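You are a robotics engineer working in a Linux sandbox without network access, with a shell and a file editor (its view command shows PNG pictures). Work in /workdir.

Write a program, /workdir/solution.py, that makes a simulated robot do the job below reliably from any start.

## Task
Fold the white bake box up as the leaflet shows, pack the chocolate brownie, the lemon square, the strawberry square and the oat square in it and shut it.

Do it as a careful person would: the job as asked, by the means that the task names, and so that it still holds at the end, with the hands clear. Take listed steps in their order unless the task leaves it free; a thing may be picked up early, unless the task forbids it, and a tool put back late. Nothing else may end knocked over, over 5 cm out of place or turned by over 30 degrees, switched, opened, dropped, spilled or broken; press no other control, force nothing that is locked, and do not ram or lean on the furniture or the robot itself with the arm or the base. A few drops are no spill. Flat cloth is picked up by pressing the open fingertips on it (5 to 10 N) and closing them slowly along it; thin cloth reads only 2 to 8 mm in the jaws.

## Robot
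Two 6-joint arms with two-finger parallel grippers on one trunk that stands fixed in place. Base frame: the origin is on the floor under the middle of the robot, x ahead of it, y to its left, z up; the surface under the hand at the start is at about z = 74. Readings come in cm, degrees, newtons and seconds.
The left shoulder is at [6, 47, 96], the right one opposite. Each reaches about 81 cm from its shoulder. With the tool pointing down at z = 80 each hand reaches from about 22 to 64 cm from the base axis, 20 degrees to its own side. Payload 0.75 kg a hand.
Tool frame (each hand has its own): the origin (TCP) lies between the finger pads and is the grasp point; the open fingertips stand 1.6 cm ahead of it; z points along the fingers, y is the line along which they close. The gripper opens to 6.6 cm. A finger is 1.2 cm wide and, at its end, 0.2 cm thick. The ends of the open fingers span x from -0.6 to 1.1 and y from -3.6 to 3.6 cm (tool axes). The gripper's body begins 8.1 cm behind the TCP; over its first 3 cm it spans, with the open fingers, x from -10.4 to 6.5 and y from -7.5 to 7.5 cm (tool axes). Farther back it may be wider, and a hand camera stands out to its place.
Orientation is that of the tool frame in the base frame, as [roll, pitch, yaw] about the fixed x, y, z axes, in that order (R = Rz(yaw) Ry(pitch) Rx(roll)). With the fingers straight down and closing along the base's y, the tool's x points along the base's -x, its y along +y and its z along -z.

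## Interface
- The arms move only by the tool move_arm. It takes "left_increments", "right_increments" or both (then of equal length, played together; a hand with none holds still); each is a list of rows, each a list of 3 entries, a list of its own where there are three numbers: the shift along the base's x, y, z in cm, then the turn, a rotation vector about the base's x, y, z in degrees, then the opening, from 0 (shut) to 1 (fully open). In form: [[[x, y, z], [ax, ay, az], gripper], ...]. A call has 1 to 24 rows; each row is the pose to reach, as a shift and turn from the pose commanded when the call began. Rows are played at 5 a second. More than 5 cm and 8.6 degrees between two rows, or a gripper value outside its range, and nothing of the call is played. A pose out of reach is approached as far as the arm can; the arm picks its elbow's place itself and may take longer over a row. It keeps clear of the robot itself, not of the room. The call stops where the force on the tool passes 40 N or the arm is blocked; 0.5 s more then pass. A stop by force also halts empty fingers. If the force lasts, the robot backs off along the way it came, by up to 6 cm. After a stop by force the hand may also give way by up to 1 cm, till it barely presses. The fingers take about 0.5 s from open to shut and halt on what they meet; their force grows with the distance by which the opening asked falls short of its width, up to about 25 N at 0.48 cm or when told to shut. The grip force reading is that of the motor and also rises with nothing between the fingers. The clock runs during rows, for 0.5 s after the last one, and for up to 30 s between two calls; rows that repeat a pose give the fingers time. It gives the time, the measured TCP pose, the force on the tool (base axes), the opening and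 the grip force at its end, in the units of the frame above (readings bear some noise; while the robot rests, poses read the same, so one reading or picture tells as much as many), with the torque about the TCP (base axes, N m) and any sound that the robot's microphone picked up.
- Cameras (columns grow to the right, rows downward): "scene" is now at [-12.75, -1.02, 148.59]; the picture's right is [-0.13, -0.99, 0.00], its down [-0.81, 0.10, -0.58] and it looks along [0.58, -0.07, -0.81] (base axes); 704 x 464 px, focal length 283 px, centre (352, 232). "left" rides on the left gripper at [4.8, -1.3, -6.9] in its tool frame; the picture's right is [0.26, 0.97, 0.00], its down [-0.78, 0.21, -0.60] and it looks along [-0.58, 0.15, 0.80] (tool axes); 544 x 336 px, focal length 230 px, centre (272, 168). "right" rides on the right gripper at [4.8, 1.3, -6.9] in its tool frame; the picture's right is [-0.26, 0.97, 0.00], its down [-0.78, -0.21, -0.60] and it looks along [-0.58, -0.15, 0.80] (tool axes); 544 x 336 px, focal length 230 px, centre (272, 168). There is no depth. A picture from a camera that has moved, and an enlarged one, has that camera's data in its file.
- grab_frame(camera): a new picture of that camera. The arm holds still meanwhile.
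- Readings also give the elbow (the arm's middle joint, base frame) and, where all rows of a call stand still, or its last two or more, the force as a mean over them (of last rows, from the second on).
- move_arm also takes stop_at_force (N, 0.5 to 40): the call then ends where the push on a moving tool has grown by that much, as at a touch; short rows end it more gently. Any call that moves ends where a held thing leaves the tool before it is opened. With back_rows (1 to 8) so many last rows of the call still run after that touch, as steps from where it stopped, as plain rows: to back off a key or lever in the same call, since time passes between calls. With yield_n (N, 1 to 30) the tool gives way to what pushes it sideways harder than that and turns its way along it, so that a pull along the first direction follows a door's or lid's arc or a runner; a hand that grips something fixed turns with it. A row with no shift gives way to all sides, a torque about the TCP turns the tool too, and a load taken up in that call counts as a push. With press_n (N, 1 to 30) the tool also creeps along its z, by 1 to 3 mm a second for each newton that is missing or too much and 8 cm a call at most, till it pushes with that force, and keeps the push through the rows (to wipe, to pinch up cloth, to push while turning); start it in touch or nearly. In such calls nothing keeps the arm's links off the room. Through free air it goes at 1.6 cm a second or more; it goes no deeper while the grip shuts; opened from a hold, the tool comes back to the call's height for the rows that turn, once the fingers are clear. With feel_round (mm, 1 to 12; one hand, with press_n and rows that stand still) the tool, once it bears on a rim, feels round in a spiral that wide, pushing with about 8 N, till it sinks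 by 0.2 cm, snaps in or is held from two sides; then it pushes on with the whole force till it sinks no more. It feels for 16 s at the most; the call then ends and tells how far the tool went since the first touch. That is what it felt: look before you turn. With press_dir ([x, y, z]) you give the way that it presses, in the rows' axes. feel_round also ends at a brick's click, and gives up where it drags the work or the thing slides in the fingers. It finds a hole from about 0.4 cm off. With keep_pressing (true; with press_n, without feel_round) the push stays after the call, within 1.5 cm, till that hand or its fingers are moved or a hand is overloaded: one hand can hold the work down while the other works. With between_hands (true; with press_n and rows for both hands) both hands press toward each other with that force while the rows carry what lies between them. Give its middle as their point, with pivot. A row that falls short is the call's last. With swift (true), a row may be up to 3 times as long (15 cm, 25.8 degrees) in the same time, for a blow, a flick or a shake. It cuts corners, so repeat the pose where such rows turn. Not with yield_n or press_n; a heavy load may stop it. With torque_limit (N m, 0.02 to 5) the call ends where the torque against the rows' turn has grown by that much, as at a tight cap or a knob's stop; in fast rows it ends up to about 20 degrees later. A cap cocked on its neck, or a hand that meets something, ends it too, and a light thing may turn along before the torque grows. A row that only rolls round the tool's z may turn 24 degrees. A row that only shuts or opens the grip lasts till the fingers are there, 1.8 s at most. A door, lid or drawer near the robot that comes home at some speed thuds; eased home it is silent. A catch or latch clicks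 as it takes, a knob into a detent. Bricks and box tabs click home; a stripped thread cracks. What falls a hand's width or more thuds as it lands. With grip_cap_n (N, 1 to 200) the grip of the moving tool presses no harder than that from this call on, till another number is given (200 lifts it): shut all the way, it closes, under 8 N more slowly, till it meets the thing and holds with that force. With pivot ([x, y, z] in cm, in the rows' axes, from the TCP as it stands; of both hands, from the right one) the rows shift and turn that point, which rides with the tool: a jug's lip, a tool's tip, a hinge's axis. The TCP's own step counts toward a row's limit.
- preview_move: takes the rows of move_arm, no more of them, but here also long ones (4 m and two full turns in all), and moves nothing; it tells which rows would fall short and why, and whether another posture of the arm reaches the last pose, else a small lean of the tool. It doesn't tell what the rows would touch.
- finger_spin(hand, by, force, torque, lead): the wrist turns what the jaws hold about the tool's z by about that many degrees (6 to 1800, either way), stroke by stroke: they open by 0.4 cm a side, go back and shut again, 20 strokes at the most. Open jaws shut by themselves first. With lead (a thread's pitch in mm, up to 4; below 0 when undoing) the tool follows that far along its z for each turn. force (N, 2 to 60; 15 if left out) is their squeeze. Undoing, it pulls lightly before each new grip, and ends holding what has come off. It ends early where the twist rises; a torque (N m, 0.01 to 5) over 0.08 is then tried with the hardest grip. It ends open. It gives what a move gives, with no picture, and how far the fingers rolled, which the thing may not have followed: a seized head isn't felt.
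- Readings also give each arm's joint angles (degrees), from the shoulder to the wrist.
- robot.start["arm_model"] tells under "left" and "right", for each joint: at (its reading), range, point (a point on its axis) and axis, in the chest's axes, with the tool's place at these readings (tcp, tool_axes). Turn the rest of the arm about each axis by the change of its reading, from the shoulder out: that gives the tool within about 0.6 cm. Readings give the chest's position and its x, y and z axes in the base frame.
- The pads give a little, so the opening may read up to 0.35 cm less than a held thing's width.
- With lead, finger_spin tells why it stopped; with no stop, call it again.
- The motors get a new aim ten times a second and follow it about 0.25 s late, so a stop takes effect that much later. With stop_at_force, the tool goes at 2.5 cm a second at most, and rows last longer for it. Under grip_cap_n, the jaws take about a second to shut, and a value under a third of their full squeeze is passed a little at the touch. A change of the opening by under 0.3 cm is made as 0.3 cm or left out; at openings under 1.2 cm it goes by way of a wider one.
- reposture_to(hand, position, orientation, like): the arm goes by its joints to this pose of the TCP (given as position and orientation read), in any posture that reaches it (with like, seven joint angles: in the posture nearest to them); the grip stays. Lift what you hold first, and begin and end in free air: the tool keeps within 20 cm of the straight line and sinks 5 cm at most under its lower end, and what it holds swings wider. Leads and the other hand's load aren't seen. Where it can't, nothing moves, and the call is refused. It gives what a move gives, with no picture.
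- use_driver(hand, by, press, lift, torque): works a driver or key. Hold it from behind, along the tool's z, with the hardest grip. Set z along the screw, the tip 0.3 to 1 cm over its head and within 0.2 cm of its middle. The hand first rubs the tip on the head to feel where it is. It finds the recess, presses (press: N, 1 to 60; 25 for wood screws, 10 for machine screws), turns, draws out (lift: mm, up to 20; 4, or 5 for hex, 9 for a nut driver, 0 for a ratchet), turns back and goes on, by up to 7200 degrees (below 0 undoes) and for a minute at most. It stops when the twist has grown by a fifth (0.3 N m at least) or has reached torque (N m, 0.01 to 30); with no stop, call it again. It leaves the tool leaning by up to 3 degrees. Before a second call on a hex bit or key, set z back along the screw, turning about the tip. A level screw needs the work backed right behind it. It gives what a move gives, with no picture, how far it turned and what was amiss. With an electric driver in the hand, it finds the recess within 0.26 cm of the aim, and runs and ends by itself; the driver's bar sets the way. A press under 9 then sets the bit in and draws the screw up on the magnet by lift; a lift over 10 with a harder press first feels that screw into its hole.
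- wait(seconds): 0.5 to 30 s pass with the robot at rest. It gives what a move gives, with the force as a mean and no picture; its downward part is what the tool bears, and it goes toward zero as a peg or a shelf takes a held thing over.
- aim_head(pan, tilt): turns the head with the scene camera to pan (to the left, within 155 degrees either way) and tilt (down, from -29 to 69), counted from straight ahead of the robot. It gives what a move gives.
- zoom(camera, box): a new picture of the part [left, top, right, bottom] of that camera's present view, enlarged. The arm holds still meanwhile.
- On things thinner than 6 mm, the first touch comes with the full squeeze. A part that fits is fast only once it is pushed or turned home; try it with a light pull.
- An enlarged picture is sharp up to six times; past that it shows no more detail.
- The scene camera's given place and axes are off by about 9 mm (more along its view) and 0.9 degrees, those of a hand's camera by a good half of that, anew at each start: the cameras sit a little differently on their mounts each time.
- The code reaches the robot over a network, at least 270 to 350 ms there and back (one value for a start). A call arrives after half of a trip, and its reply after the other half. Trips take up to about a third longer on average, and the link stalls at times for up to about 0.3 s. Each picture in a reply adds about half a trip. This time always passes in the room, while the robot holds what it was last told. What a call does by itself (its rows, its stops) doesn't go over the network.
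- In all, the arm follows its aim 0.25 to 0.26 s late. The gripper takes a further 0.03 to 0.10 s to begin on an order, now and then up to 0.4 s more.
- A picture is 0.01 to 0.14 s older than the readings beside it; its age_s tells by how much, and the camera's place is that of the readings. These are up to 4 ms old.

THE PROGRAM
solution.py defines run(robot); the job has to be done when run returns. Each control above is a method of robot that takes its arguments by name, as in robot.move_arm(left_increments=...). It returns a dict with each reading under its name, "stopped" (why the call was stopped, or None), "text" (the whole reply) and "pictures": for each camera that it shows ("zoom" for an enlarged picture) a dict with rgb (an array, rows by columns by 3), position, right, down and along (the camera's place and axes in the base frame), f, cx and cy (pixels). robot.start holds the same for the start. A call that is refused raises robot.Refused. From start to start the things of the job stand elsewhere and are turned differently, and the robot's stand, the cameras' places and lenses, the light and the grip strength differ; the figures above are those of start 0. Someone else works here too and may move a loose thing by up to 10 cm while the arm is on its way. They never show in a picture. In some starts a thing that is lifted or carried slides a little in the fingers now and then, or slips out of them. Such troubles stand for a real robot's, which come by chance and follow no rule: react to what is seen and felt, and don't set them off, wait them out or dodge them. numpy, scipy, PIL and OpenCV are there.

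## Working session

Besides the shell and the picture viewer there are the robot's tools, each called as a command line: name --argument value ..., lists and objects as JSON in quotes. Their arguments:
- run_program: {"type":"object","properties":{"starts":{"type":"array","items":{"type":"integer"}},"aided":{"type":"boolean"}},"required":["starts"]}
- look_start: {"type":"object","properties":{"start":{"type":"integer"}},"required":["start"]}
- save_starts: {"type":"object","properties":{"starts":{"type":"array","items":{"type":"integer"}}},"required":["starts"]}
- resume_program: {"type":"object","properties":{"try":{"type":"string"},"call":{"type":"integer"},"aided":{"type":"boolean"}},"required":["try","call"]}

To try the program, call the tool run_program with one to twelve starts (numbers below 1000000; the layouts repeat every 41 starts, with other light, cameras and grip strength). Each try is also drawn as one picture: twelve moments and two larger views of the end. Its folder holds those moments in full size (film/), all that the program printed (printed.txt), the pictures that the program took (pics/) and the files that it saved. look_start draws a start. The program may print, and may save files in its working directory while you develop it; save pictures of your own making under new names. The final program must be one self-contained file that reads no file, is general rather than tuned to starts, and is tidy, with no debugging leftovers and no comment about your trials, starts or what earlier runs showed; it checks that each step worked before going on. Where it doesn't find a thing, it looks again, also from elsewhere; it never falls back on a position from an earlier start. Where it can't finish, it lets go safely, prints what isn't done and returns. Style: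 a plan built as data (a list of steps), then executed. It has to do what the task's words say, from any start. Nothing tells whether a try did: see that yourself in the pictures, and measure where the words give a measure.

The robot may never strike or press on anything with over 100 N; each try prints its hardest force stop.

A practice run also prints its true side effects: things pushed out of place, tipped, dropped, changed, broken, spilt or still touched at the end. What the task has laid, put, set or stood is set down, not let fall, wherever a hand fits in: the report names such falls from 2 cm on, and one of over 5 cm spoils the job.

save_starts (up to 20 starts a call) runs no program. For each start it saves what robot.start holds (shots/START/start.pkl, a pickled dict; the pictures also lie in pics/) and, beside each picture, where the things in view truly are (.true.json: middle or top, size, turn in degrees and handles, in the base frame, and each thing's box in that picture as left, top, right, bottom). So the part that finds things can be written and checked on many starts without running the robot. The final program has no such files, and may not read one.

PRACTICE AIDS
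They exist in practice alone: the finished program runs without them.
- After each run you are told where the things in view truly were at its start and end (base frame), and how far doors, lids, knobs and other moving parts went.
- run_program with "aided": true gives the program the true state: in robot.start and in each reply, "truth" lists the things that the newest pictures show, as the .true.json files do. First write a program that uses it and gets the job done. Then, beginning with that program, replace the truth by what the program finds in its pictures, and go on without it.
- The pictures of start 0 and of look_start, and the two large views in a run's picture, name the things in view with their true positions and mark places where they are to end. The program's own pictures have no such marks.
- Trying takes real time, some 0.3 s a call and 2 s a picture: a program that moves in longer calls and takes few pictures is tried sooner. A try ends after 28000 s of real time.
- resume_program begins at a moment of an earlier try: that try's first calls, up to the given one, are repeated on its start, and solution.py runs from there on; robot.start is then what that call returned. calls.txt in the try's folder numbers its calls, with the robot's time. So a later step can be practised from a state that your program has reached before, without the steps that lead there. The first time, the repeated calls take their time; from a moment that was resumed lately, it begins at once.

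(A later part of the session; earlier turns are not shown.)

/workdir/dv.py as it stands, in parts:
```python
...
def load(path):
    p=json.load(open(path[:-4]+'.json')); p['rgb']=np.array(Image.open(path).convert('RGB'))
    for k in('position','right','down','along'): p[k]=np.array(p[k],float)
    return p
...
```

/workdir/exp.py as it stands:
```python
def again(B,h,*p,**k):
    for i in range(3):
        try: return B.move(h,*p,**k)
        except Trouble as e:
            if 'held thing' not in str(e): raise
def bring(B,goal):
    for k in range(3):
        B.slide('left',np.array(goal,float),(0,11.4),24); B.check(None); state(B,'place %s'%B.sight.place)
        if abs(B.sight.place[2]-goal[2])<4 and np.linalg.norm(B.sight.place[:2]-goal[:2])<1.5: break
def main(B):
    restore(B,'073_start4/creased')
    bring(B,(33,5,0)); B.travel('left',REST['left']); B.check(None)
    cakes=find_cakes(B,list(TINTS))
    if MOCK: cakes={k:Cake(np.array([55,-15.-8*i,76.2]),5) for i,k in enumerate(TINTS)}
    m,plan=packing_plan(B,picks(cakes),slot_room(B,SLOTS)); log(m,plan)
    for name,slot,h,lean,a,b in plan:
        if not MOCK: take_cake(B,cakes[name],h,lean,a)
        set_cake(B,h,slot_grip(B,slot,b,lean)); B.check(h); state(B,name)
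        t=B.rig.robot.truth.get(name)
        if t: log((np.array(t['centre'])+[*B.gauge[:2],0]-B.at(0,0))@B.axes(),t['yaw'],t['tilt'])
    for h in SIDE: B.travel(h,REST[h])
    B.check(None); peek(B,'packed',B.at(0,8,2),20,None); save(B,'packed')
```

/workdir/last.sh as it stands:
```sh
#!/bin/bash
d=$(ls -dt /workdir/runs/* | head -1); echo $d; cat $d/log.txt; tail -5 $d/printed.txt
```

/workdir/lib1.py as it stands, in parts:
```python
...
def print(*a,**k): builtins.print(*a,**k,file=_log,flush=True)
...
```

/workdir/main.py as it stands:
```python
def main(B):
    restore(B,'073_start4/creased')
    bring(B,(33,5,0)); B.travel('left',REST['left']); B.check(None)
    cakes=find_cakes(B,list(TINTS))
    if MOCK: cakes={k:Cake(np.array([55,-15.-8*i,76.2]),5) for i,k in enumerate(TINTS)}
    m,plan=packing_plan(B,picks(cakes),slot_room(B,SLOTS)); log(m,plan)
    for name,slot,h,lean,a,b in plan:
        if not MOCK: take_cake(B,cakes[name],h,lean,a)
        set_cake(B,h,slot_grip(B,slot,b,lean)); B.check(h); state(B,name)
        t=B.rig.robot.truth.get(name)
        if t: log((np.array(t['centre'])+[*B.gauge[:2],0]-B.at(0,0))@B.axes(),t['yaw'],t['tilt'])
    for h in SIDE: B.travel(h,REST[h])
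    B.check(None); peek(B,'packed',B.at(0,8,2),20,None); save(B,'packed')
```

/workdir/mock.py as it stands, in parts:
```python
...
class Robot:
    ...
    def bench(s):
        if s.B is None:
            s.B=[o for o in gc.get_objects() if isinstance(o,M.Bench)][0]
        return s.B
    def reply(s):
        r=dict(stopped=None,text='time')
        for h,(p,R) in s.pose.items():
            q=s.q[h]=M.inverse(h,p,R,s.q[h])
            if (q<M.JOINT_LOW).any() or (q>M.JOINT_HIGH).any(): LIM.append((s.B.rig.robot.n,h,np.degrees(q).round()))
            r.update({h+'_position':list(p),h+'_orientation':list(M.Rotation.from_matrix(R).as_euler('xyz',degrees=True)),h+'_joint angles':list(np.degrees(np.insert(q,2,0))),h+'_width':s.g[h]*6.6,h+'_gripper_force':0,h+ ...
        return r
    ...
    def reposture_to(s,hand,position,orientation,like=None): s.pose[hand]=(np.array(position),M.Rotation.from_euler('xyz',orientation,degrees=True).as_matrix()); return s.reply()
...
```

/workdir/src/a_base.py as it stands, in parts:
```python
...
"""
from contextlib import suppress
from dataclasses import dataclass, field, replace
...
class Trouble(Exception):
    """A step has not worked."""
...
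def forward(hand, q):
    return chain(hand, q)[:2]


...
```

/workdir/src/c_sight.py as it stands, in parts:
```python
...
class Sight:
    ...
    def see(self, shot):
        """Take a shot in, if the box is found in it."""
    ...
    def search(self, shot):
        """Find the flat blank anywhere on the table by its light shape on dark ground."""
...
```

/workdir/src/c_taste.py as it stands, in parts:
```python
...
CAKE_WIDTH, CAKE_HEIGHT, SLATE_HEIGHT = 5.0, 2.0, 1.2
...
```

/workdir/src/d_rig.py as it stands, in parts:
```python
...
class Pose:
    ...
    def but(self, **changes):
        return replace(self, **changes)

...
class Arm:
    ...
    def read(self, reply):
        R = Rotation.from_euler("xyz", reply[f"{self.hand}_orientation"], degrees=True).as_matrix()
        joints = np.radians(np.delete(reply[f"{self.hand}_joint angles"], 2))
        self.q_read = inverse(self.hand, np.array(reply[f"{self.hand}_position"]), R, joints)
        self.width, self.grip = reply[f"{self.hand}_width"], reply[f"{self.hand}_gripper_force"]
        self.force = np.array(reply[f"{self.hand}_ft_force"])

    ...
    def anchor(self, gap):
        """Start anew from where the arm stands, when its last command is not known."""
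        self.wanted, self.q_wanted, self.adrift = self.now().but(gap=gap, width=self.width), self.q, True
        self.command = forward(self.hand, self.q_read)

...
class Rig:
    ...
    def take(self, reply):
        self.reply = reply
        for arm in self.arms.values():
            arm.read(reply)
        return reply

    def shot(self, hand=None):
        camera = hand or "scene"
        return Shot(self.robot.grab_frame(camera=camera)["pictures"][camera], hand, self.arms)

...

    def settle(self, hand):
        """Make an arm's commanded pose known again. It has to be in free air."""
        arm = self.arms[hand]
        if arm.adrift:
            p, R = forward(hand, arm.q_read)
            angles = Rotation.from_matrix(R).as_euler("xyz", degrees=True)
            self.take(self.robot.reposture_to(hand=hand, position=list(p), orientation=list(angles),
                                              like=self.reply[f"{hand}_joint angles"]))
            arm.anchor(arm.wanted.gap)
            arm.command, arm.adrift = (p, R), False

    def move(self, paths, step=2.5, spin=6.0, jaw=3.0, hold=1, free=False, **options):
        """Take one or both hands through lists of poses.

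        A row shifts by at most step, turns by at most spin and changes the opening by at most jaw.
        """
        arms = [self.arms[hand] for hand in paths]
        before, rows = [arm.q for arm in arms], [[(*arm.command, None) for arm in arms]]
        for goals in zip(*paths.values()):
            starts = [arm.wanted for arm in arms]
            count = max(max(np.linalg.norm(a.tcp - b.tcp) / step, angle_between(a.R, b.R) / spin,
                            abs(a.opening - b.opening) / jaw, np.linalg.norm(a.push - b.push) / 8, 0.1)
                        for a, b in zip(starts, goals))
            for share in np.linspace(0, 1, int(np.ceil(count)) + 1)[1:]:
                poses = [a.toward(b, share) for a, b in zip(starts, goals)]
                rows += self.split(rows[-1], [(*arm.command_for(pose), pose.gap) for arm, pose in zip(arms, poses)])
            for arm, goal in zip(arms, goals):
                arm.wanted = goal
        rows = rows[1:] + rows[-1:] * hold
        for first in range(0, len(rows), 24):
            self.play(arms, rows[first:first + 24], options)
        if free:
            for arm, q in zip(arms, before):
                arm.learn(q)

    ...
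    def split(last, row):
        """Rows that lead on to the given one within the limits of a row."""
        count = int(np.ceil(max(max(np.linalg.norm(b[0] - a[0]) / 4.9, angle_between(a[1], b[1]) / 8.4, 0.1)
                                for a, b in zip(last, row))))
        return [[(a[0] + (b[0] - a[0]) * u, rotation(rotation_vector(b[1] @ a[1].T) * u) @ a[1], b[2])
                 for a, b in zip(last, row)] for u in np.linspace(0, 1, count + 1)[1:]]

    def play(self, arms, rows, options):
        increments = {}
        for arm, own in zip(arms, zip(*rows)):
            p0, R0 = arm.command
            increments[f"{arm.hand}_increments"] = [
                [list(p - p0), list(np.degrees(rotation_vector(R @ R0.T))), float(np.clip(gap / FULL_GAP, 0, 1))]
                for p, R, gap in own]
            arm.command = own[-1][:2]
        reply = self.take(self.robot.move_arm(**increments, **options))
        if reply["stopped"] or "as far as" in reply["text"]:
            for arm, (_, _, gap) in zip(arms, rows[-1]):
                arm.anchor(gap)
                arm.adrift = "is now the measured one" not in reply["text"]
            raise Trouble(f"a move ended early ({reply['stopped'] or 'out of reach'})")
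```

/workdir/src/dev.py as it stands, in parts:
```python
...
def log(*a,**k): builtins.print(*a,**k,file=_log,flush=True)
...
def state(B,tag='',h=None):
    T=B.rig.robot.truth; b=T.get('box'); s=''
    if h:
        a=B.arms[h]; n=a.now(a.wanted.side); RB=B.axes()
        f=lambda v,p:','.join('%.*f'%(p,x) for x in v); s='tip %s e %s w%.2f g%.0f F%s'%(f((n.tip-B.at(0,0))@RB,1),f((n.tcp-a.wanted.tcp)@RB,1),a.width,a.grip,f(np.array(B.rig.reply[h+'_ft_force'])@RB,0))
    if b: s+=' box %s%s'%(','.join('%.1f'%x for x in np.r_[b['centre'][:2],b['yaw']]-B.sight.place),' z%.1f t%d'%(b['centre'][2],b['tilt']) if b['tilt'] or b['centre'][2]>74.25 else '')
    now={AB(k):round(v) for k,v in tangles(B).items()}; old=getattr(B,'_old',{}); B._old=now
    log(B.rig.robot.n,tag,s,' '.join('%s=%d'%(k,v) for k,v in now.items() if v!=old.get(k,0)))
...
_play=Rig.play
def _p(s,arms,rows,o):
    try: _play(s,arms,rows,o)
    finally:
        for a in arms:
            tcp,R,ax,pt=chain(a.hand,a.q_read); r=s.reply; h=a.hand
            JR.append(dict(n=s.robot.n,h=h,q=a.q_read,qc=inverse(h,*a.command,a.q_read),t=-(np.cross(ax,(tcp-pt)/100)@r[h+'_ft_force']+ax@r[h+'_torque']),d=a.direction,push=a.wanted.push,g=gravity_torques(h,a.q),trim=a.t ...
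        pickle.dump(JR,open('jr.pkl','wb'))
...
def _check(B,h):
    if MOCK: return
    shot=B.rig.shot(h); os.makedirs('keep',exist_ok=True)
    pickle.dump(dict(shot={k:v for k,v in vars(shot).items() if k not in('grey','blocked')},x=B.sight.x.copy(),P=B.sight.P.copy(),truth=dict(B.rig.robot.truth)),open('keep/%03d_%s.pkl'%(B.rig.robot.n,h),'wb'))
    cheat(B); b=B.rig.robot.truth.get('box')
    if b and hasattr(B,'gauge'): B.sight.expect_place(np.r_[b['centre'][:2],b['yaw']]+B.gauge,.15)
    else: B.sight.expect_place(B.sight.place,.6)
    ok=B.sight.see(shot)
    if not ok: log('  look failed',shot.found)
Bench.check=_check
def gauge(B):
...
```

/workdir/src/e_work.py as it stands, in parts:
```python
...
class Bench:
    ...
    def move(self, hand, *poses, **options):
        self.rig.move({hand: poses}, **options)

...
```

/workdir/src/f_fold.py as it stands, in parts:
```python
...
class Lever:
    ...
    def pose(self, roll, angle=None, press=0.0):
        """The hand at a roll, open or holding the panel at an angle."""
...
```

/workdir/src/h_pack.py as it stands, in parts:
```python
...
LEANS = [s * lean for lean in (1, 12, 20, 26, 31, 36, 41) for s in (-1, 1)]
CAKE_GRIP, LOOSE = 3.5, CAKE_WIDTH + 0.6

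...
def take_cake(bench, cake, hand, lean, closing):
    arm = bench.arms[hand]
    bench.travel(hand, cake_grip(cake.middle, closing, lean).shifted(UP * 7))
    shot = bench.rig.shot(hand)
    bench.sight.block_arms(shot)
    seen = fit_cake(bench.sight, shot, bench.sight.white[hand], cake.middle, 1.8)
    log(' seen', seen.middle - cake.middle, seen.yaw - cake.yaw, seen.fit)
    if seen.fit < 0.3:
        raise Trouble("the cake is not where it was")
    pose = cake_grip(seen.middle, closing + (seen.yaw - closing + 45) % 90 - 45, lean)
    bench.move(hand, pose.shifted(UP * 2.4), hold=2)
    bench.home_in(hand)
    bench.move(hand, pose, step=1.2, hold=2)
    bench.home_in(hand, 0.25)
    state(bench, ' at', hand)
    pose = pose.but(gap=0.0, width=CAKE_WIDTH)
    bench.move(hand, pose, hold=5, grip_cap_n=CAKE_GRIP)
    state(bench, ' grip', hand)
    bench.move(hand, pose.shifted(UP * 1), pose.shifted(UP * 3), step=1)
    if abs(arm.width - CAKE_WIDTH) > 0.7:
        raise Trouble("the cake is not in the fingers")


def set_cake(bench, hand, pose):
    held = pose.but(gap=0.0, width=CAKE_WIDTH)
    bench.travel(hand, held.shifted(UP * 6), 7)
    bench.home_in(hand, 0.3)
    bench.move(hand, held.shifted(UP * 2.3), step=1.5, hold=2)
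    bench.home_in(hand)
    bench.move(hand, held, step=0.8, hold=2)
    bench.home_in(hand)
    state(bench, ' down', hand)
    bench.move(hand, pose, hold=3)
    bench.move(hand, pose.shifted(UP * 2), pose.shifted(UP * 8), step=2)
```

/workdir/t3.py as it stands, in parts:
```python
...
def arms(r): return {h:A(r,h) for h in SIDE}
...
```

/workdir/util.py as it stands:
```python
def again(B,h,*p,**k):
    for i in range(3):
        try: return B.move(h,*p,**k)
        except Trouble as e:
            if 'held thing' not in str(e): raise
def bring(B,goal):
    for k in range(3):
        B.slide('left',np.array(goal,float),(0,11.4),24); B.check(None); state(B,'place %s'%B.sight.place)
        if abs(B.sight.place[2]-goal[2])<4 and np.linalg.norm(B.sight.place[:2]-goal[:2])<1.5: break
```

```bash
cd /workdir; python3 - <<'E'
p='/workdir/src/h_pack.py'; s=open(p).read()
s=s.replace("CAKE_GRIP, LOOSE = 3.5, CAKE_WIDTH + 0.6","SNUG, LOOSE = CAKE_WIDTH - 0.6, CAKE_WIDTH + 0.5")
s=s.replace("""    pose = pose.but(gap=0.0, width=CAKE_WIDTH)
    bench.move(hand, pose, hold=5, grip_cap_n=CAKE_GRIP)""","""    pose = pose.but(gap=SNUG)
    bench.move(hand, pose, jaw=0.45, hold=3, grip_cap_n=5)""")
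s=s.replace("""    if abs(arm.width - CAKE_WIDTH) > 0.7:
        raise Trouble("the cake is not in the fingers")
""","""    state(bench, ' lifted', hand)
""")
s=s.replace("held = pose.but(gap=0.0, width=CAKE_WIDTH)","held = pose.but(gap=SNUG)")
open(p,'w').write(s)
p='/workdir/src/dev.py'; s=open(p).read()
s=s.replace("""    ok=B.sight.see(shot)
    if not ok: log('  look failed',shot.found)
""","")
open(p,'w').write(s)
E
sed -i "s/    bring(B,(33,5,0)); B.travel('left',REST\['left'\]); B.check(None)/    bring(B,(33,5,0)); B.travel('left',REST['left']); B.check(None); save(B,'near')/; s/if not MOCK: take_cake(B,cakes\[name\],h,lean,a)/if not MOCK: take_cake(B,cakes[name],h,lean,a); keep(B,'held',h)/" main.py; cat util.py main.py > exp.py; ./mk.sh; python3 mock.py 4 2>&1 | tail -1
```

```text
mock ok; limit rows 0 [] []
```

resume_program --try "073_start4" --call 631 --aided true

```text
start 4: the program ran to its end; ended at 1440 s after 22 calls; force stops 0; side effects: bake berry is still touched; picture: runs/077_start4/film.png
truly, at the start (base frame, cm): white bake box middle [34.0, 7.1, 74.1], turned -34.0 degrees; chocolate brownie middle [54.0, -15.1, 76.2], turned -172.0 degrees; white bake box inside top [34.1, 7.2, 74.3], turned -34.0 degrees; lemon square middle [55.6, -23.2, 76.2], turned -179.0 degrees; strawberry square middle [55.6, -31.4, 76.2], turned -173.0 degrees; oat square middle [57.1, -39.5, 76.2], turned -177.0 degrees; slate board middle [55.6, -27.3, 74.6], turned -175.0 degrees; white bake box front wall middle [27.7, -2.1, 74.1], turned to -0.0 degrees (shut 90.0, open 0.0); white bake box wall top middle [26.1, -4.4, 74.1], turned to -0.0 degrees (shut 90.0, open 0.0); white bake box left side middle [25.3, 13.1,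 74.1], turned to 0.0 degrees (shut 90.0, open 0.0); white bake box right front ear middle [36.4, -8.2, 74.1], turned to -0.0 degrees (shut 90.0, open 0.0); white bake box inner wall middle [24.6, -6.7, 74.1], turned to 0.0 degrees (shut 90.0, open 0.0); white bake box right side middle [42.8, 1.1, 74.1], turned to 0.0 degrees (shut 90.0, open 0.0); white bake box back wall middle [40.3, 16.2, 74.1], turned to -0.0 degrees (shut 90.0, open 0.0); white bake box left back ear middle [31.6, 22.2, 74.1], turned to 0.0 degrees (shut 90.0, open 0.0); white bake box right back ear middle [49.0, 10.2, 74.1], turned to 0.0 degrees (shut 90.0, open 0.0)
truly, at the end (base frame, cm): white bake box middle [33.7, 5.5, 74.2], turned 0.0 degrees; chocolate brownie middle [54.0, -15.1, 76.2], turned -172.0 degrees; white bake box inside top [33.7, 5.6, 74.3], turned 0.0 degrees; lemon square middle [55.6, -23.2, 76.2], turned -179.0 degrees; strawberry square middle [55.7, -31.5, 79.0], turned -172.0 degrees; oat square middle [57.1, -39.5, 76.2], turned -177.0 degrees; slate board middle [55.6, -27.3, 74.6], turned -175.0 degrees; white bake box front wall middle [33.8, -3.2, 76.6], turned to 89.4 degrees (shut 90.0, open 0.0); white bake box wall top middle [33.8, -2.9, 79.1], turned to 86.2 degrees (shut 90.0, open 0.0); white bake box lid flap middle [33.4, 36.4, 75.8], turned to 57.7 degrees (shut 90.0, open 0.0); white bake box inner wall middle [33.8, -2.5, 76.7], turned to 92.9 degrees (shut 90.0, open 0.0); white bake box right side middle [41.9, 5.5, 76.6], turned to 89.0 degrees (shut 90.0, open 0.0); white bake box left lid wing middle [26.0, 27.5, 76.0], turned to 96.1 degrees (shut 90.0, open 0.0); white bake box lid middle [33.5, 27.2, 74.1], turned to 0.0 degrees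 (shut 90.0, open 0.0); white bake box right lid wing middle [41.0, 27.6, 76.0], turned to 95.5 degrees (shut 90.0, open 0.0)
truly, parts that move: white bake box front wall turns from 90 (shut) to 0 (open) degrees: -0 at the start, -0 to 89.4 on the way, 89.4 at the end; white bake box wall top turns from 90 (shut) to 0 (open) degrees: -0 at the start, -0 to 86.3 on the way, 86.2 at the end; white bake box left side turns from 90 (shut) to 0 (open) degrees: 0 at the start, 0 to 89 on the way, 89 at the end; white bake box right front ear turns from 90 (shut) to 0 (open) degrees: -0 at the start, -0 to -0 on the way, -0 at the end; white bake box inner wall turns from 90 (shut) to 0 (open) degrees: 0 at the start, 0 to 92.9 on the way, 92.9 at the end; white bake box right side turns from 90 (shut) to 0 (open) degrees: 0 at the start, 0 to 89 on the way, 89 at the end; white bake box back wall turns from 90 (shut) to 0 (open) degrees: -0 at the start, -0 to -0 on the way, -0 at the end; white bake box left back ear turns from 90 (shut) to 0 (open) degrees: 0 at the start, 0 to 92.2 on the way, 92.2 at the end
```

```bash
cd /workdir; ./last.sh | cut -c1-135 | grep -v square.*[0-9]$ | head -40
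```

```text
/workdir/runs/077_start4
635 slid tip -2.7,2.5,0.3 e -0.2,0.1,0.0 w6.56 g0 F-1,2,17 box -1.9,-8.7,-3.2 
637 place [33.21  5.35  0.  ]  box 0.5,0.2,0.0 
SAVED near call 640
chocolate brownie [ 53.08 -15.18  76.2 ] 7.5 0.6585298206495203
0.30047258756944006 [('strawberry square', (3.1, 3.3), 'right', 20, np.float64(277.5), 0), ('lemon square', (-3.1, 3.3), 'right', 12, n
 seen [ 0.26 -0.08  0.  ] 0.0 0.8724411412289268
651  at tip 21.9,-36.9,1.8 e -0.1,-0.2,-0.1 w6.52 g0 F1,0,1 box 0.5,0.2,0.0 
652  grip tip 21.9,-37.0,1.7 e -0.1,-0.2,-0.1 w4.40 g3 F-1,-0,3 box 0.5,0.2,0.0 
  !! 653 stopped in row 4 (right hand): the held thing left the tool; the commanded pose is now the measured one
Traceback (most recent call last): | File "solution.py", line 1427, in run | File "solution.py", line 1477, in main | File "solution.py
653 crash  box 0.5,0.2,0.0 
```

```bash
cd /workdir; python3 - <<'E'
p='/workdir/src/d_rig.py'; s=open(p).read()
s=s.replace('''        for first in range(0, len(rows), 24):
            self.play(arms, rows[first:first + 24], options)
''','''        while rows:
            rows = self.play(arms, rows[:24], options) + rows[24:]
''')
s=s.replace('''    def play(self, arms, rows, options):
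        increments = {}
''','''    def play(self, arms, rows, options):
        """Play rows. Where the call ends only because the fingers lost touch of a thing, give back the rest."""
        increments = {}
''')
s=s.replace('''        if reply["stopped"] or "as far as" in reply["text"]:
''','''        let_loose = re.search(r"row (\\d+)[^\\n]*held thing left", reply["text"])
        if let_loose:
            for arm in arms:
                arm.command = forward(arm.hand, arm.q_read)
            rest = rows[min(int(let_loose[1]), len(rows)) - 1:]
            return self.split([(*arm.command, None) for arm in arms], rest[0]) + rest[1:]
        if reply["stopped"] or "as far as" in reply["text"]:
''')
s=s.rstrip('\n')+'\n        return []\n'
open(p,'w').write(s)
p='/workdir/src/dev.py'; s=open(p).read()
s=s.replace("try: _play(s,arms,rows,o)","try: return _play(s,arms,rows,o)")
open(p,'w').write(s)
p='/workdir/src/h_pack.py'; s=open(p).read()
s=s.replace("""    pose = pose.but(gap=SNUG)
    bench.move(hand, pose, jaw=0.45, hold=3, grip_cap_n=5)""","""    bench.move(hand, pose.but(gap=SNUG), jaw=0.45, hold=2, grip_cap_n=CAKE_GRIP)
    state(bench, ' snug', hand)
    pose = pose.but(gap=SNUG - 1)
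    bench.move(hand, pose, jaw=0.3, hold=3, grip_cap_n=CAKE_GRIP)""")
s=s.replace("held = pose.but(gap=SNUG)","held = pose.but(gap=SNUG - 1)")
s=s.replace("SNUG, LOOSE = CAKE_WIDTH - 0.6, CAKE_WIDTH + 0.5","CAKE_GRIP, SNUG, LOOSE = 4.5, CAKE_WIDTH - 0.5, CAKE_WIDTH + 0.5")
open(p,'w').write(s)
E
sed -i 's/^from contextlib import suppress/import re\nfrom contextlib import suppress/' src/a_base.py
sed -i "s#restore(B,'073_start4/creased')#restore(B,'077_start4/near')#; /bring(B/d" main.py; cat util.py main.py > exp.py; ./mk.sh; python3 mock.py 4 2>&1 | tail -1
```

```text
mock ok; limit rows 0 [] []
```

resume_program --try "077_start4" --call 640 --aided true

```text
start 4: the program ran to its end; ended at 1686 s after 132 calls; force stops 0; side effects: none; picture: runs/078_start4/film.png
truly, at the start (base frame, cm): white bake box middle [34.0, 7.1, 74.1], turned -34.0 degrees; chocolate brownie middle [54.0, -15.1, 76.2], turned -172.0 degrees; white bake box inside top [34.1, 7.2, 74.3], turned -34.0 degrees; lemon square middle [55.6, -23.2, 76.2], turned -179.0 degrees; strawberry square middle [55.6, -31.4, 76.2], turned -173.0 degrees; oat square middle [57.1, -39.5, 76.2], turned -177.0 degrees; slate board middle [55.6, -27.3, 74.6], turned -175.0 degrees; white bake box front wall middle [27.7, -2.1, 74.1], turned to -0.0 degrees (shut 90.0, open 0.0); white bake box wall top middle [26.1, -4.4, 74.1], turned to -0.0 degrees (shut 90.0, open 0.0); white bake box left side middle [25.3, 13.1, 74.1], turned to 0.0 degrees (shut 90.0, open 0.0); white bake box right front ear middle [36.4, -8.2, 74.1], turned to -0.0 degrees (shut 90.0, open 0.0); white bake box inner wall middle [24.6, -6.7, 74.1], turned to 0.0 degrees (shut 90.0, open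 0.0); white bake box right side middle [42.8, 1.1, 74.1], turned to 0.0 degrees (shut 90.0, open 0.0); white bake box back wall middle [40.3, 16.2, 74.1], turned to -0.0 degrees (shut 90.0, open 0.0); white bake box left back ear middle [31.6, 22.2, 74.1], turned to 0.0 degrees (shut 90.0, open 0.0); white bake box right back ear middle [49.0, 10.2, 74.1], turned to 0.0 degrees (shut 90.0, open 0.0)
truly, at the end (base frame, cm): white bake box middle [34.0, 5.3, 74.1], turned 1.0 degrees; chocolate brownie middle [31.2, 3.2, 75.3], turned 90.0 degrees; white bake box inside top [34.0, 5.5, 74.3], turned 1.0 degrees; lemon square middle [31.1, 8.6, 75.3], turned -89.0 degrees; strawberry square middle [37.3, 9.7, 75.3], turned -87.0 degrees; oat square middle [38.5, 5.6, 76.5], turned 3.0 degrees; white bake box lid flap middle [33.4, 36.3, 75.8], turned to 57.7 degrees (shut 90.0, open 0.0); white bake box left lid wing middle [26.1, 27.2, 76.0], turned to 96.1 degrees (shut 90.0, open 0.0); cutlery cup middle [47.7, -83.0, 79.0], turned -90.0 degrees; white bake box lid middle [33.6, 27.0, 74.2], turned to -0.0 degrees (shut 90.0, open 0.0); white bake box right lid wing middle [41.1, 27.5, 76.0], turned to 95.5 degrees (shut 90.0, open 0.0)
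truly, parts that move: white bake box front wall turns from 90 (shut) to 0 (open) degrees: -0 at the start, -0 to 89.4 on the way, 89.4 at the end; white bake box wall top turns from 90 (shut) to 0 (open) degrees: -0 at the start, -0 to 86.3 on the way, 86.2 at the end; white bake box left side turns from 90 (shut) to 0 (open) degrees: 0 at the start, 0 to 89 on the way, 89 at the end; white bake box right front ear turns from 90 (shut) to 0 (open) degrees: -0 at the start, -0 to 89.6 on the way, 89.6 at the end; white bake box inner wall turns from 90 (shut) to 0 (open) degrees: 0 at the start, 0 to 92.9 on the way, 92.9 at the end; white bake box right side turns from 90 (shut) to 0 (open) degrees: 0 at the start, 0 to 89 on the way, 89 at the end; white bake box back wall turns from 90 (shut) to 0 (open) degrees: -0 at the start, -0 to -0 on the way, 0 at the end; white bake box left back ear turns from 90 (shut) to 0 (open) degrees: 0 at the start, 0 to 92.2 on the way, 92.2 at the end
```

```bash
cd /workdir; ./last.sh | cut -c1-135 | grep -v square.*[0-9]$ | head -50
```

```text
/workdir/runs/078_start4
chocolate brownie [ 53.12 -15.18  76.2 ] 7.5 0.6561919087949006
0.30047258756944006 [('strawberry square', (3.1, 3.3), 'right', 20, np.float64(275.5), 0), ('lemon square', (-3.1, 3.3), 'right', 12, n
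 seen [ 0.3  -0.04  0.  ] 2.0 0.8680008336117393
651  at tip 22.1,-36.7,1.9 e 0.0,-0.0,0.1 w6.52 g0 F0,-0,2 box 0.5,0.2,0.0 
  !! 652 stopped in row 7 (right hand): the held thing left the tool; the commanded pose is now the measured one
653  snug tip 22.1,-36.9,1.9 e 0.1,-0.2,0.0 w4.40 g3 F0,-1,-1 box 0.5,0.2,0.0 
654  grip tip 22.1,-36.9,1.9 e 0.0,-0.2,0.1 w4.40 g3 F-1,-0,-0 box 0.5,0.2,0.0 
655  lifted tip 22.5,-36.6,5.6 e 0.5,0.1,0.8 w4.40 g3 F-0,-0,-4 box 0.5,0.2,0.0 
667  down tip 3.1,3.5,1.1 e 0.0,-0.1,-0.0 w4.40 g3 F-4,-5,1 box 0.5,0.2,0.0 
[3.06 3.15 1.3 ] -89.0 0
 seen [ 0.3  -0.04  0.  ] 0.5 0.8559611320495606
681  at tip 21.3,-28.7,2.3 e 0.2,0.1,0.5 w6.60 g0 F5,3,-2 box 0.5,0.2,0.0 
  !! 682 stopped in row 7 (right hand): the held thing left the tool; the commanded pose is now the measured one
683  snug tip 21.2,-28.5,2.3 e 0.1,0.4,0.6 w4.44 g4 F6,2,-2 box 0.5,0.2,0.0 
684  grip tip 21.2,-28.5,2.4 e 0.0,0.4,0.6 w4.44 g3 F5,2,0 box 0.5,0.2,0.0 
685  lifted tip 21.5,-28.3,5.6 e 0.3,0.6,0.8 w4.44 g3 F-0,0,-3 box 0.5,0.2,0.0 
699  down tip -3.0,3.7,1.2 e 0.1,0.2,0.1 w4.44 g2 F3,5,-3 box 0.5,0.2,0.0 
702 lemon square  box 0.5,0.2,0.0 
[-2.94  3.35  1.3 ] -89.0 0
 seen [ 0.34 -0.12  0.  ] 1.0 0.9127479394276937
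713  at tip 22.4,-44.2,2.1 e 0.3,1.0,0.4 w6.60 g0 F-1,-0,-3 box 0.5,0.2,0.0 
  !! 714 stopped in row 7 (right hand): the held thing left the tool; the commanded pose is now the measured one
715  snug tip 23.0,-44.0,2.3 e 0.8,1.1,0.7 w4.44 g2 F7,1,-1 box 0.5,0.2,0.0 
716  grip tip 23.0,-44.1,2.4 e 0.8,1.1,0.7 w4.44 g2 F4,1,-0 box 0.5,0.2,0.0 
717  lifted tip 22.4,-44.1,5.4 e 0.3,1.0,0.7 w4.44 g3 F-1,-1,-3 box 0.5,0.2,0.0 
731  down tip 4.4,-0.9,3.3 e 1.2,1.9,2.3 w4.20 g5 F-1,-2,-2 box 0.4,0.1,0.0 
734 oat square  box 0.5,0.2,0.0 
[4.5  0.22 2.5 ] 3.0 32
 seen [0.3 0.  0. ] 1.5 0.6750235557556152
746  at tip 20.2,-21.2,2.3 e 0.6,-0.5,0.6 w6.60 g0 F1,0,1 box 0.5,0.2,0.0 
  !! 747 stopped in row 7 (right hand): the held thing left the tool; the commanded pose is now the measured one
748  snug tip 20.0,-21.4,1.5 e 0.4,-0.7,-0.1 w4.56 g9 F4,1,1 box 0.5,0.2,0.0 
749  grip tip 19.9,-21.5,1.3 e 0.3,-0.8,-0.4 w4.08 g5 F2,1,-0 box 0.5,0.2,0.0 
750  lifted tip 20.4,-21.1,5.5 e 0.8,-0.5,0.9 w4.08 g6 F-1,-0,-3 box 0.5,0.2,0.0 
764  down tip -2.9,-2.4,2.8 e 0.2,0.5,1.8 w4.08 g6 F3,7,-2 box 0.5,0.2,0.0 
767 chocolate brownie  box 0.5,0.2,0.0 
[-2.84 -2.05  1.3 ] 90.0 0
SAVED packed call 772
```

```bash
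cd /workdir; cat > t15.py <<'E'
import pickle,numpy as np,sys
np.set_printoptions(precision=2,suppress=True,linewidth=170)
J=pickle.load(open(f'runs/{sys.argv[1]}/jr.pkl','rb'))
for j in J:
    if int(sys.argv[2])<=j['n']<=int(sys.argv[3]): print(j['n'],np.degrees(j['q']).round(1),np.degrees(j['qc']-j['q']),np.sign(j['d']).astype(int))
print(np.degrees(j['trim']))
E
python3 t15.py 078_start4 705 731
```

```text
706 [  9.4  41.9  75.1  -1.5  60.5 -83.4] [-0.89  0.31  1.34  1.52 -1.42 -1.88] [-1  1  1 -1 -1 -1]
707 [  8.7  42.5  76.2  -1.8  59.1 -85.2] [-0.73  0.35  1.24  1.28 -1.37 -1.5 ] [-1  1  1  1 -1 -1]
708 [  9.7  42.7  74.6  -0.5  60.7 -82.9] [-0.47  0.14  0.99  1.61 -1.58 -1.38] [ 1  1 -1  1  1  1]
709 [  9.5  42.4  74.8  -0.4  60.7 -83.1] [-0.95 -2.14  1.64  1.85 -1.64 -2.16] [-1 -1  1  1 -1 -1]
710 [  9.3  44.2  75.6  -1.6  57.8 -82.7] [-0.79  0.47  1.2   1.42 -1.56 -1.5 ] [-1  1  1 -1 -1  1]
711 [  9.   44.9  76.4  -2.2  56.3 -83.2] [-0.93  0.56  1.24  1.64 -1.56 -1.96] [-1  1  1  1 -1 -1]
712 [  8.7  45.1  76.6  -0.2  57.3 -85.2] [-0.77  0.52  1.11  1.66 -1.15 -1.56] [-1  1  1  1 -1 -1]
713 [  9.9  45.   75.7  -0.3  56.7 -82.3] [-0.69 -1.8   0.32  1.76 -1.51 -1.96] [ 1 -1 -1  1 -1  1]
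714 [ 10.   44.8  75.1  -0.4  56.7 -82.1] [0. 0. 0. 0. 0. 0.] [ 1 -1 -1  1 -1  1]
715 [  9.4  44.8  75.5   1.2  55.5 -84.2] [-0.19 -1.57  0.45  0.21 -0.32 -0.09] [ 1 -1 -1  1 -1  1]
716 [  9.4  44.7  75.6   1.4  55.5 -84.2] [-0.11 -1.51  0.41  0.1  -0.34 -0.05] [ 1 -1 -1  1 -1  1]
717 [  9.4  41.5  75.3   1.4  60.1 -85.2] [-0.11 -1.84  0.1   0.11 -0.23 -0.14] [ 1 -1 -1  1  1 -1]
719 [37.9 50.5 52.4 -0.7 75.3 51.8] [ 0.02 -1.83  4.24  1.15 -4.37  0.11] [ 1  1  1  1 -1  1]
720 [ 57.   57.8  38.4   2.3  81.9 145.4] [ 0.96 -2.66  6.25 -1.08 -5.51  1.23] [ 1  1  1  1 -1  1]
721 [ 57.7  57.2  47.    2.7  75.4 146.4] [ 0.92 -4.13  4.55 -0.98 -4.6   1.17] [ 1 -1  1 -1 -1  1]
722 [ 56.6  56.4  37.4   1.9  82.4 145.1] [ 0.65 -4.93  6.93 -1.37 -6.02  0.65] [-1 -1 -1 -1  1 -1]
723 [ 57.1  56.1  38.3   1.6  81.9 145.5] [ 0.98 -5.41  6.86 -1.45 -5.68  1.31] [ 1 -1  1 -1 -1  1]
724 [ 57.3  59.6  41.9   1.3  76.5 145.1] [ 0.82 -1.93  5.24 -1.2  -4.97  0.81] [ 1  1  1 -1 -1 -1]
725 [ 57.5  59.7  47.6   2.1  71.4 145.6] [ 0.83 -3.96  4.4  -0.89 -4.52  1.17] [ 1 -1  1  1 -1  1]
726 [ 57.5  58.9  41.8   3.   76.2 146.1] [ 0.85 -4.56  4.48 -1.19 -4.44  1.13] [ 1 -1 -1 -1  1  1]
727 [ 57.6  58.4  41.7   1.4  76.6 145.5] [ 0.81 -4.71  5.44 -1.08 -5.05  0.65] [ 1 -1  1 -1 -1 -1]
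728 [ 57.6  61.5  42.7   1.5  74.  144.8] [ 0.8  -1.72  4.81 -1.26 -4.93  0.91] [ 1  1  1 -1 -1 -1]
729 [ 56.8  61.   47.    2.7  69.4 145.6] [ 0.53 -3.23  4.95 -1.11 -4.92  1.23] [-1 -1  1 -1 -1  1]
730 [ 57.2  60.8  47.3   1.7  73.9 146.3] [ 0.89 -3.67  4.8  -1.14 -4.85  1.02] [ 1 -1  1 -1 -1  1]
731 [ 57.5  60.5  42.4   1.6  69.5 144.6] [ 0.9  -3.8   4.29 -1.23 -5.02  1.04] [ 1 -1 -1 -1 -1 -1]
[[ 0.14 -0.2   0.09 -0.45  0.08  0.27]
 [ 0.13 -0.17  0.46 -0.06 -0.35  0.14]]
```

```bash
cd /workdir; python3 - <<'E'
p='/workdir/src/d_rig.py'; s=open(p).read()
s=s.replace('''            for arm in arms:
                arm.command = forward(arm.hand, arm.q_read)
            rest = rows[min(int(let_loose[1]), len(rows)) - 1:]
            return self.split([(*arm.command, None) for arm in arms], rest[0]) + rest[1:]
''','''            rest = rows[min(int(let_loose[1]), len(rows)) - 1:]
            for arm, (p, R, _) in zip(arms, rest[0]):
                self.command_anew(arm, p, R)
            return rest
''')
s=s.replace('''    def settle(self, hand):
        """Make an arm's commanded pose known again. It has to be in free air."""
        arm = self.arms[hand]
        if arm.adrift:
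            p, R = forward(hand, arm.q_read)
            angles = Rotation.from_matrix(R).as_euler("xyz", degrees=True)
            self.take(self.robot.reposture_to(hand=hand, position=list(p), orientation=list(angles),
                                              like=self.reply[f"{hand}_joint angles"]))
            arm.anchor(arm.wanted.gap)
            arm.command, arm.adrift = (p, R), False
''','''    def command_anew(self, arm, p, R):
        angles = Rotation.from_matrix(R).as_euler("xyz", degrees=True)
        self.take(self.robot.reposture_to(hand=arm.hand, position=list(p), orientation=list(angles),
                                          like=self.reply[f"{arm.hand}_joint angles"]))
        arm.command, arm.adrift = (p, R), False

    def settle(self, hand):
        """Make an arm's commanded pose known again. It has to be in free air."""
        arm = self.arms[hand]
        if arm.adrift:
            arm.anchor(arm.wanted.gap)
            self.command_anew(arm, *arm.command)
''')
s=s.replace('''                arm.anchor(gap)
                arm.adrift = "is now the measured one" not in reply["text"]
''','''                arm.anchor(gap)
''')
open(p,'w').write(s)
p='/workdir/src/h_pack.py'; s=open(p).read()
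a=s.index("    bench.move(hand, pose.but(gap=SNUG), jaw=0.45"); b=s.index("    state(bench, ' grip', hand)")
s=s[:a]+"""    bench.move(hand, pose.but(gap=LOOSE + 0.2), hold=0)
    pose = pose.but(gap=SNUG)
    bench.move(hand, pose, hold=4, grip_cap_n=CAKE_GRIP)
"""+s[b:]
s=s.replace("held = pose.but(gap=SNUG - 1)","held = pose.but(gap=SNUG)")
s=s.replace("CAKE_GRIP, SNUG, LOOSE = 4.5, CAKE_WIDTH - 0.5, CAKE_WIDTH + 0.5","CAKE_GRIP, SNUG, LOOSE = 4.0, CAKE_WIDTH - 1.0, CAKE_WIDTH + 0.5")
open(p,'w').write(s)
E
sed -i "s/; keep(B,'held',h)//" main.py; cat util.py main.py > exp.py; ./mk.sh; python3 mock.py 4 2>&1 | tail -1
```

```text
mock ok; limit rows 0 [] []
```

resume_program --try "077_start4" --call 640 --aided true

```text
start 4: the program ran to its end; ended at 1611 s after 81 calls; force stops 0; side effects: none; picture: runs/079_start4/film.png
truly, at the start (base frame, cm): white bake box middle [34.0, 7.1, 74.1], turned -34.0 degrees; chocolate brownie middle [54.0, -15.1, 76.2], turned -172.0 degrees; white bake box inside top [34.1, 7.2, 74.3], turned -34.0 degrees; lemon square middle [55.6, -23.2, 76.2], turned -179.0 degrees; strawberry square middle [55.6, -31.4, 76.2], turned -173.0 degrees; oat square middle [57.1, -39.5, 76.2], turned -177.0 degrees; slate board middle [55.6, -27.3, 74.6], turned -175.0 degrees; white bake box front wall middle [27.7, -2.1, 74.1], turned to -0.0 degrees (shut 90.0, open 0.0); white bake box wall top middle [26.1, -4.4, 74.1], turned to -0.0 degrees (shut 90.0, open 0.0); white bake box left side middle [25.3, 13.1, 74.1], turned to 0.0 degrees (shut 90.0, open 0.0); white bake box right front ear middle [36.4, -8.2, 74.1], turned to -0.0 degrees (shut 90.0, open 0.0); white bake box inner wall middle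 [24.6, -6.7, 74.1], turned to 0.0 degrees (shut 90.0, open 0.0); white bake box right side middle [42.8, 1.1, 74.1], turned to 0.0 degrees (shut 90.0, open 0.0); white bake box back wall middle [40.3, 16.2, 74.1], turned to -0.0 degrees (shut 90.0, open 0.0); white bake box left back ear middle [31.6, 22.2, 74.1], turned to 0.0 degrees (shut 90.0, open 0.0); white bake box right back ear middle [49.0, 10.2, 74.1], turned to 0.0 degrees (shut 90.0, open 0.0)
truly, at the end (base frame, cm): white bake box middle [33.8, 5.4, 74.1], turned 1.0 degrees; chocolate brownie middle [30.7, 2.4, 75.3], turned 91.0 degrees; white bake box inside top [33.8, 5.6, 74.3], turned 1.0 degrees; lemon square middle [30.7, 8.6, 75.3], turned -89.0 degrees; strawberry square middle [36.8, 8.7, 75.3], turned -90.0 degrees; oat square middle [37.1, 2.5, 75.3], turned 1.0 degrees; white bake box lid flap middle [33.4, 36.3, 75.8], turned to 57.7 degrees (shut 90.0, open 0.0); white bake box left lid wing middle [26.0, 27.3, 76.0], turned to 96.1 degrees (shut 90.0, open 0.0); cutlery cup middle [47.7, -83.0, 79.0], turned -90.0 degrees; white bake box lid middle [33.5, 27.1, 74.1], turned to -0.0 degrees (shut 90.0, open 0.0); white bake box right lid wing middle [41.0, 27.6, 76.0], turned to 95.5 degrees (shut 90.0, open 0.0)
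truly, parts that move: white bake box front wall turns from 90 (shut) to 0 (open) degrees: -0 at the start, -0 to 89.4 on the way, 89.4 at the end; white bake box wall top turns from 90 (shut) to 0 (open) degrees: -0 at the start, -0 to 86.2 on the way, 86.2 at the end; white bake box left side turns from 90 (shut) to 0 (open) degrees: 0 at the start, 0 to 89 on the way, 89 at the end; white bake box right front ear turns from 90 (shut) to 0 (open) degrees: -0 at the start, -0 to 89.6 on the way, 89.6 at the end; white bake box inner wall turns from 90 (shut) to 0 (open) degrees: 0 at the start, 0 to 92.9 on the way, 92.9 at the end; white bake box right side turns from 90 (shut) to 0 (open) degrees: 0 at the start, 0 to 89 on the way, 89 at the end; white bake box back wall turns from 90 (shut) to 0 (open) degrees: -0 at the start, -0 to -0 on the way, 0 at the end; white bake box left back ear turns from 90 (shut) to 0 (open) degrees: 0 at the start, 0 to 92.2 on the way, 92.2 at the end
```

```bash
cd /workdir; ./last.sh | cut -c1-105 | grep -v square.*[0-9]$ | grep -v seen| head -50
```

```text
/workdir/runs/079_start4
chocolate brownie [ 53.08 -15.18  76.2 ] 7.5 0.6629616281260615
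0.30047258756944006 [('strawberry square', (3.1, 3.3), 'right', 20, np.float64(275.5), 0), ('lemon square
651  at tip 22.1,-36.7,1.9 e 0.1,0.0,0.1 w6.52 g0 F1,0,2 box 0.5,0.2,0.0 
653  grip tip 22.1,-36.9,1.8 e 0.1,-0.2,-0.1 w4.28 g4 F2,0,4 box 0.5,0.2,0.0 
654  lifted tip 22.0,-36.9,4.5 e 0.0,-0.2,-0.3 w4.28 g5 F-1,-0,-4 box 0.5,0.2,0.0 
659  down tip 3.1,3.7,1.1 e -0.0,0.1,-0.1 w4.28 g4 F2,3,1 box 0.5,0.2,0.0 
[2.96 3.25 1.3 ] -90.0 0
668  at tip 21.3,-28.8,1.9 e 0.0,0.1,0.1 w6.56 g0 F-0,0,2 box 0.5,0.2,0.0 
670  grip tip 21.3,-29.0,1.6 e -0.0,-0.1,-0.1 w4.36 g3 F-1,1,3 box 0.5,0.2,0.0 
671  lifted tip 21.2,-29.0,4.4 e -0.1,-0.1,-0.3 w4.36 g4 F-1,-0,-3 box 0.5,0.2,0.0 
676  down tip -3.1,3.5,1.1 e -0.0,0.0,0.0 w4.36 g4 F2,2,1 box 0.5,0.2,0.0 
679 lemon square  box 0.5,0.2,0.0 
[-3.04  3.25  1.3 ] -89.0 0
684  at tip 22.5,-45.2,1.7 e 0.0,-0.0,0.1 w6.56 g0 F1,-1,1 box 0.5,0.2,0.0 
686  grip tip 22.3,-45.3,1.4 e -0.1,-0.1,-0.3 w4.32 g4 F-0,0,3 box 0.5,0.2,0.0 
687  lifted tip 22.3,-45.3,4.4 e -0.1,-0.1,-0.2 w4.32 g4 F-1,-1,-2 box 0.5,0.2,0.0 
693  down tip 3.2,-2.9,1.0 e 0.1,0.0,0.1 w4.32 g4 F-5,-7,-0 box 0.5,0.2,0.0 
696 oat square  box 0.5,0.2,0.0 
[ 3.25 -2.96  1.3 ] 1.0 0
702  at tip 19.8,-20.8,1.8 e 0.0,-0.0,0.1 w6.60 g0 F2,1,1 box 0.5,0.2,0.0 
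704  grip tip 19.7,-20.9,1.6 e -0.0,-0.1,-0.0 w4.44 g4 F-2,-1,2 box 0.5,0.2,0.0 
705  lifted tip 19.7,-20.9,4.4 e -0.1,-0.1,-0.3 w4.44 g3 F-1,-0,-3 box 0.5,0.2,0.0 
713  down tip -3.2,-2.9,1.1 e -0.1,-0.0,0.2 w4.44 g2 F0,1,1 box 0.5,0.2,0.0 
716 chocolate brownie  box 0.5,0.2,0.0 
[-3.15 -2.95  1.3 ] 91.0 0
SAVED packed call 721
```

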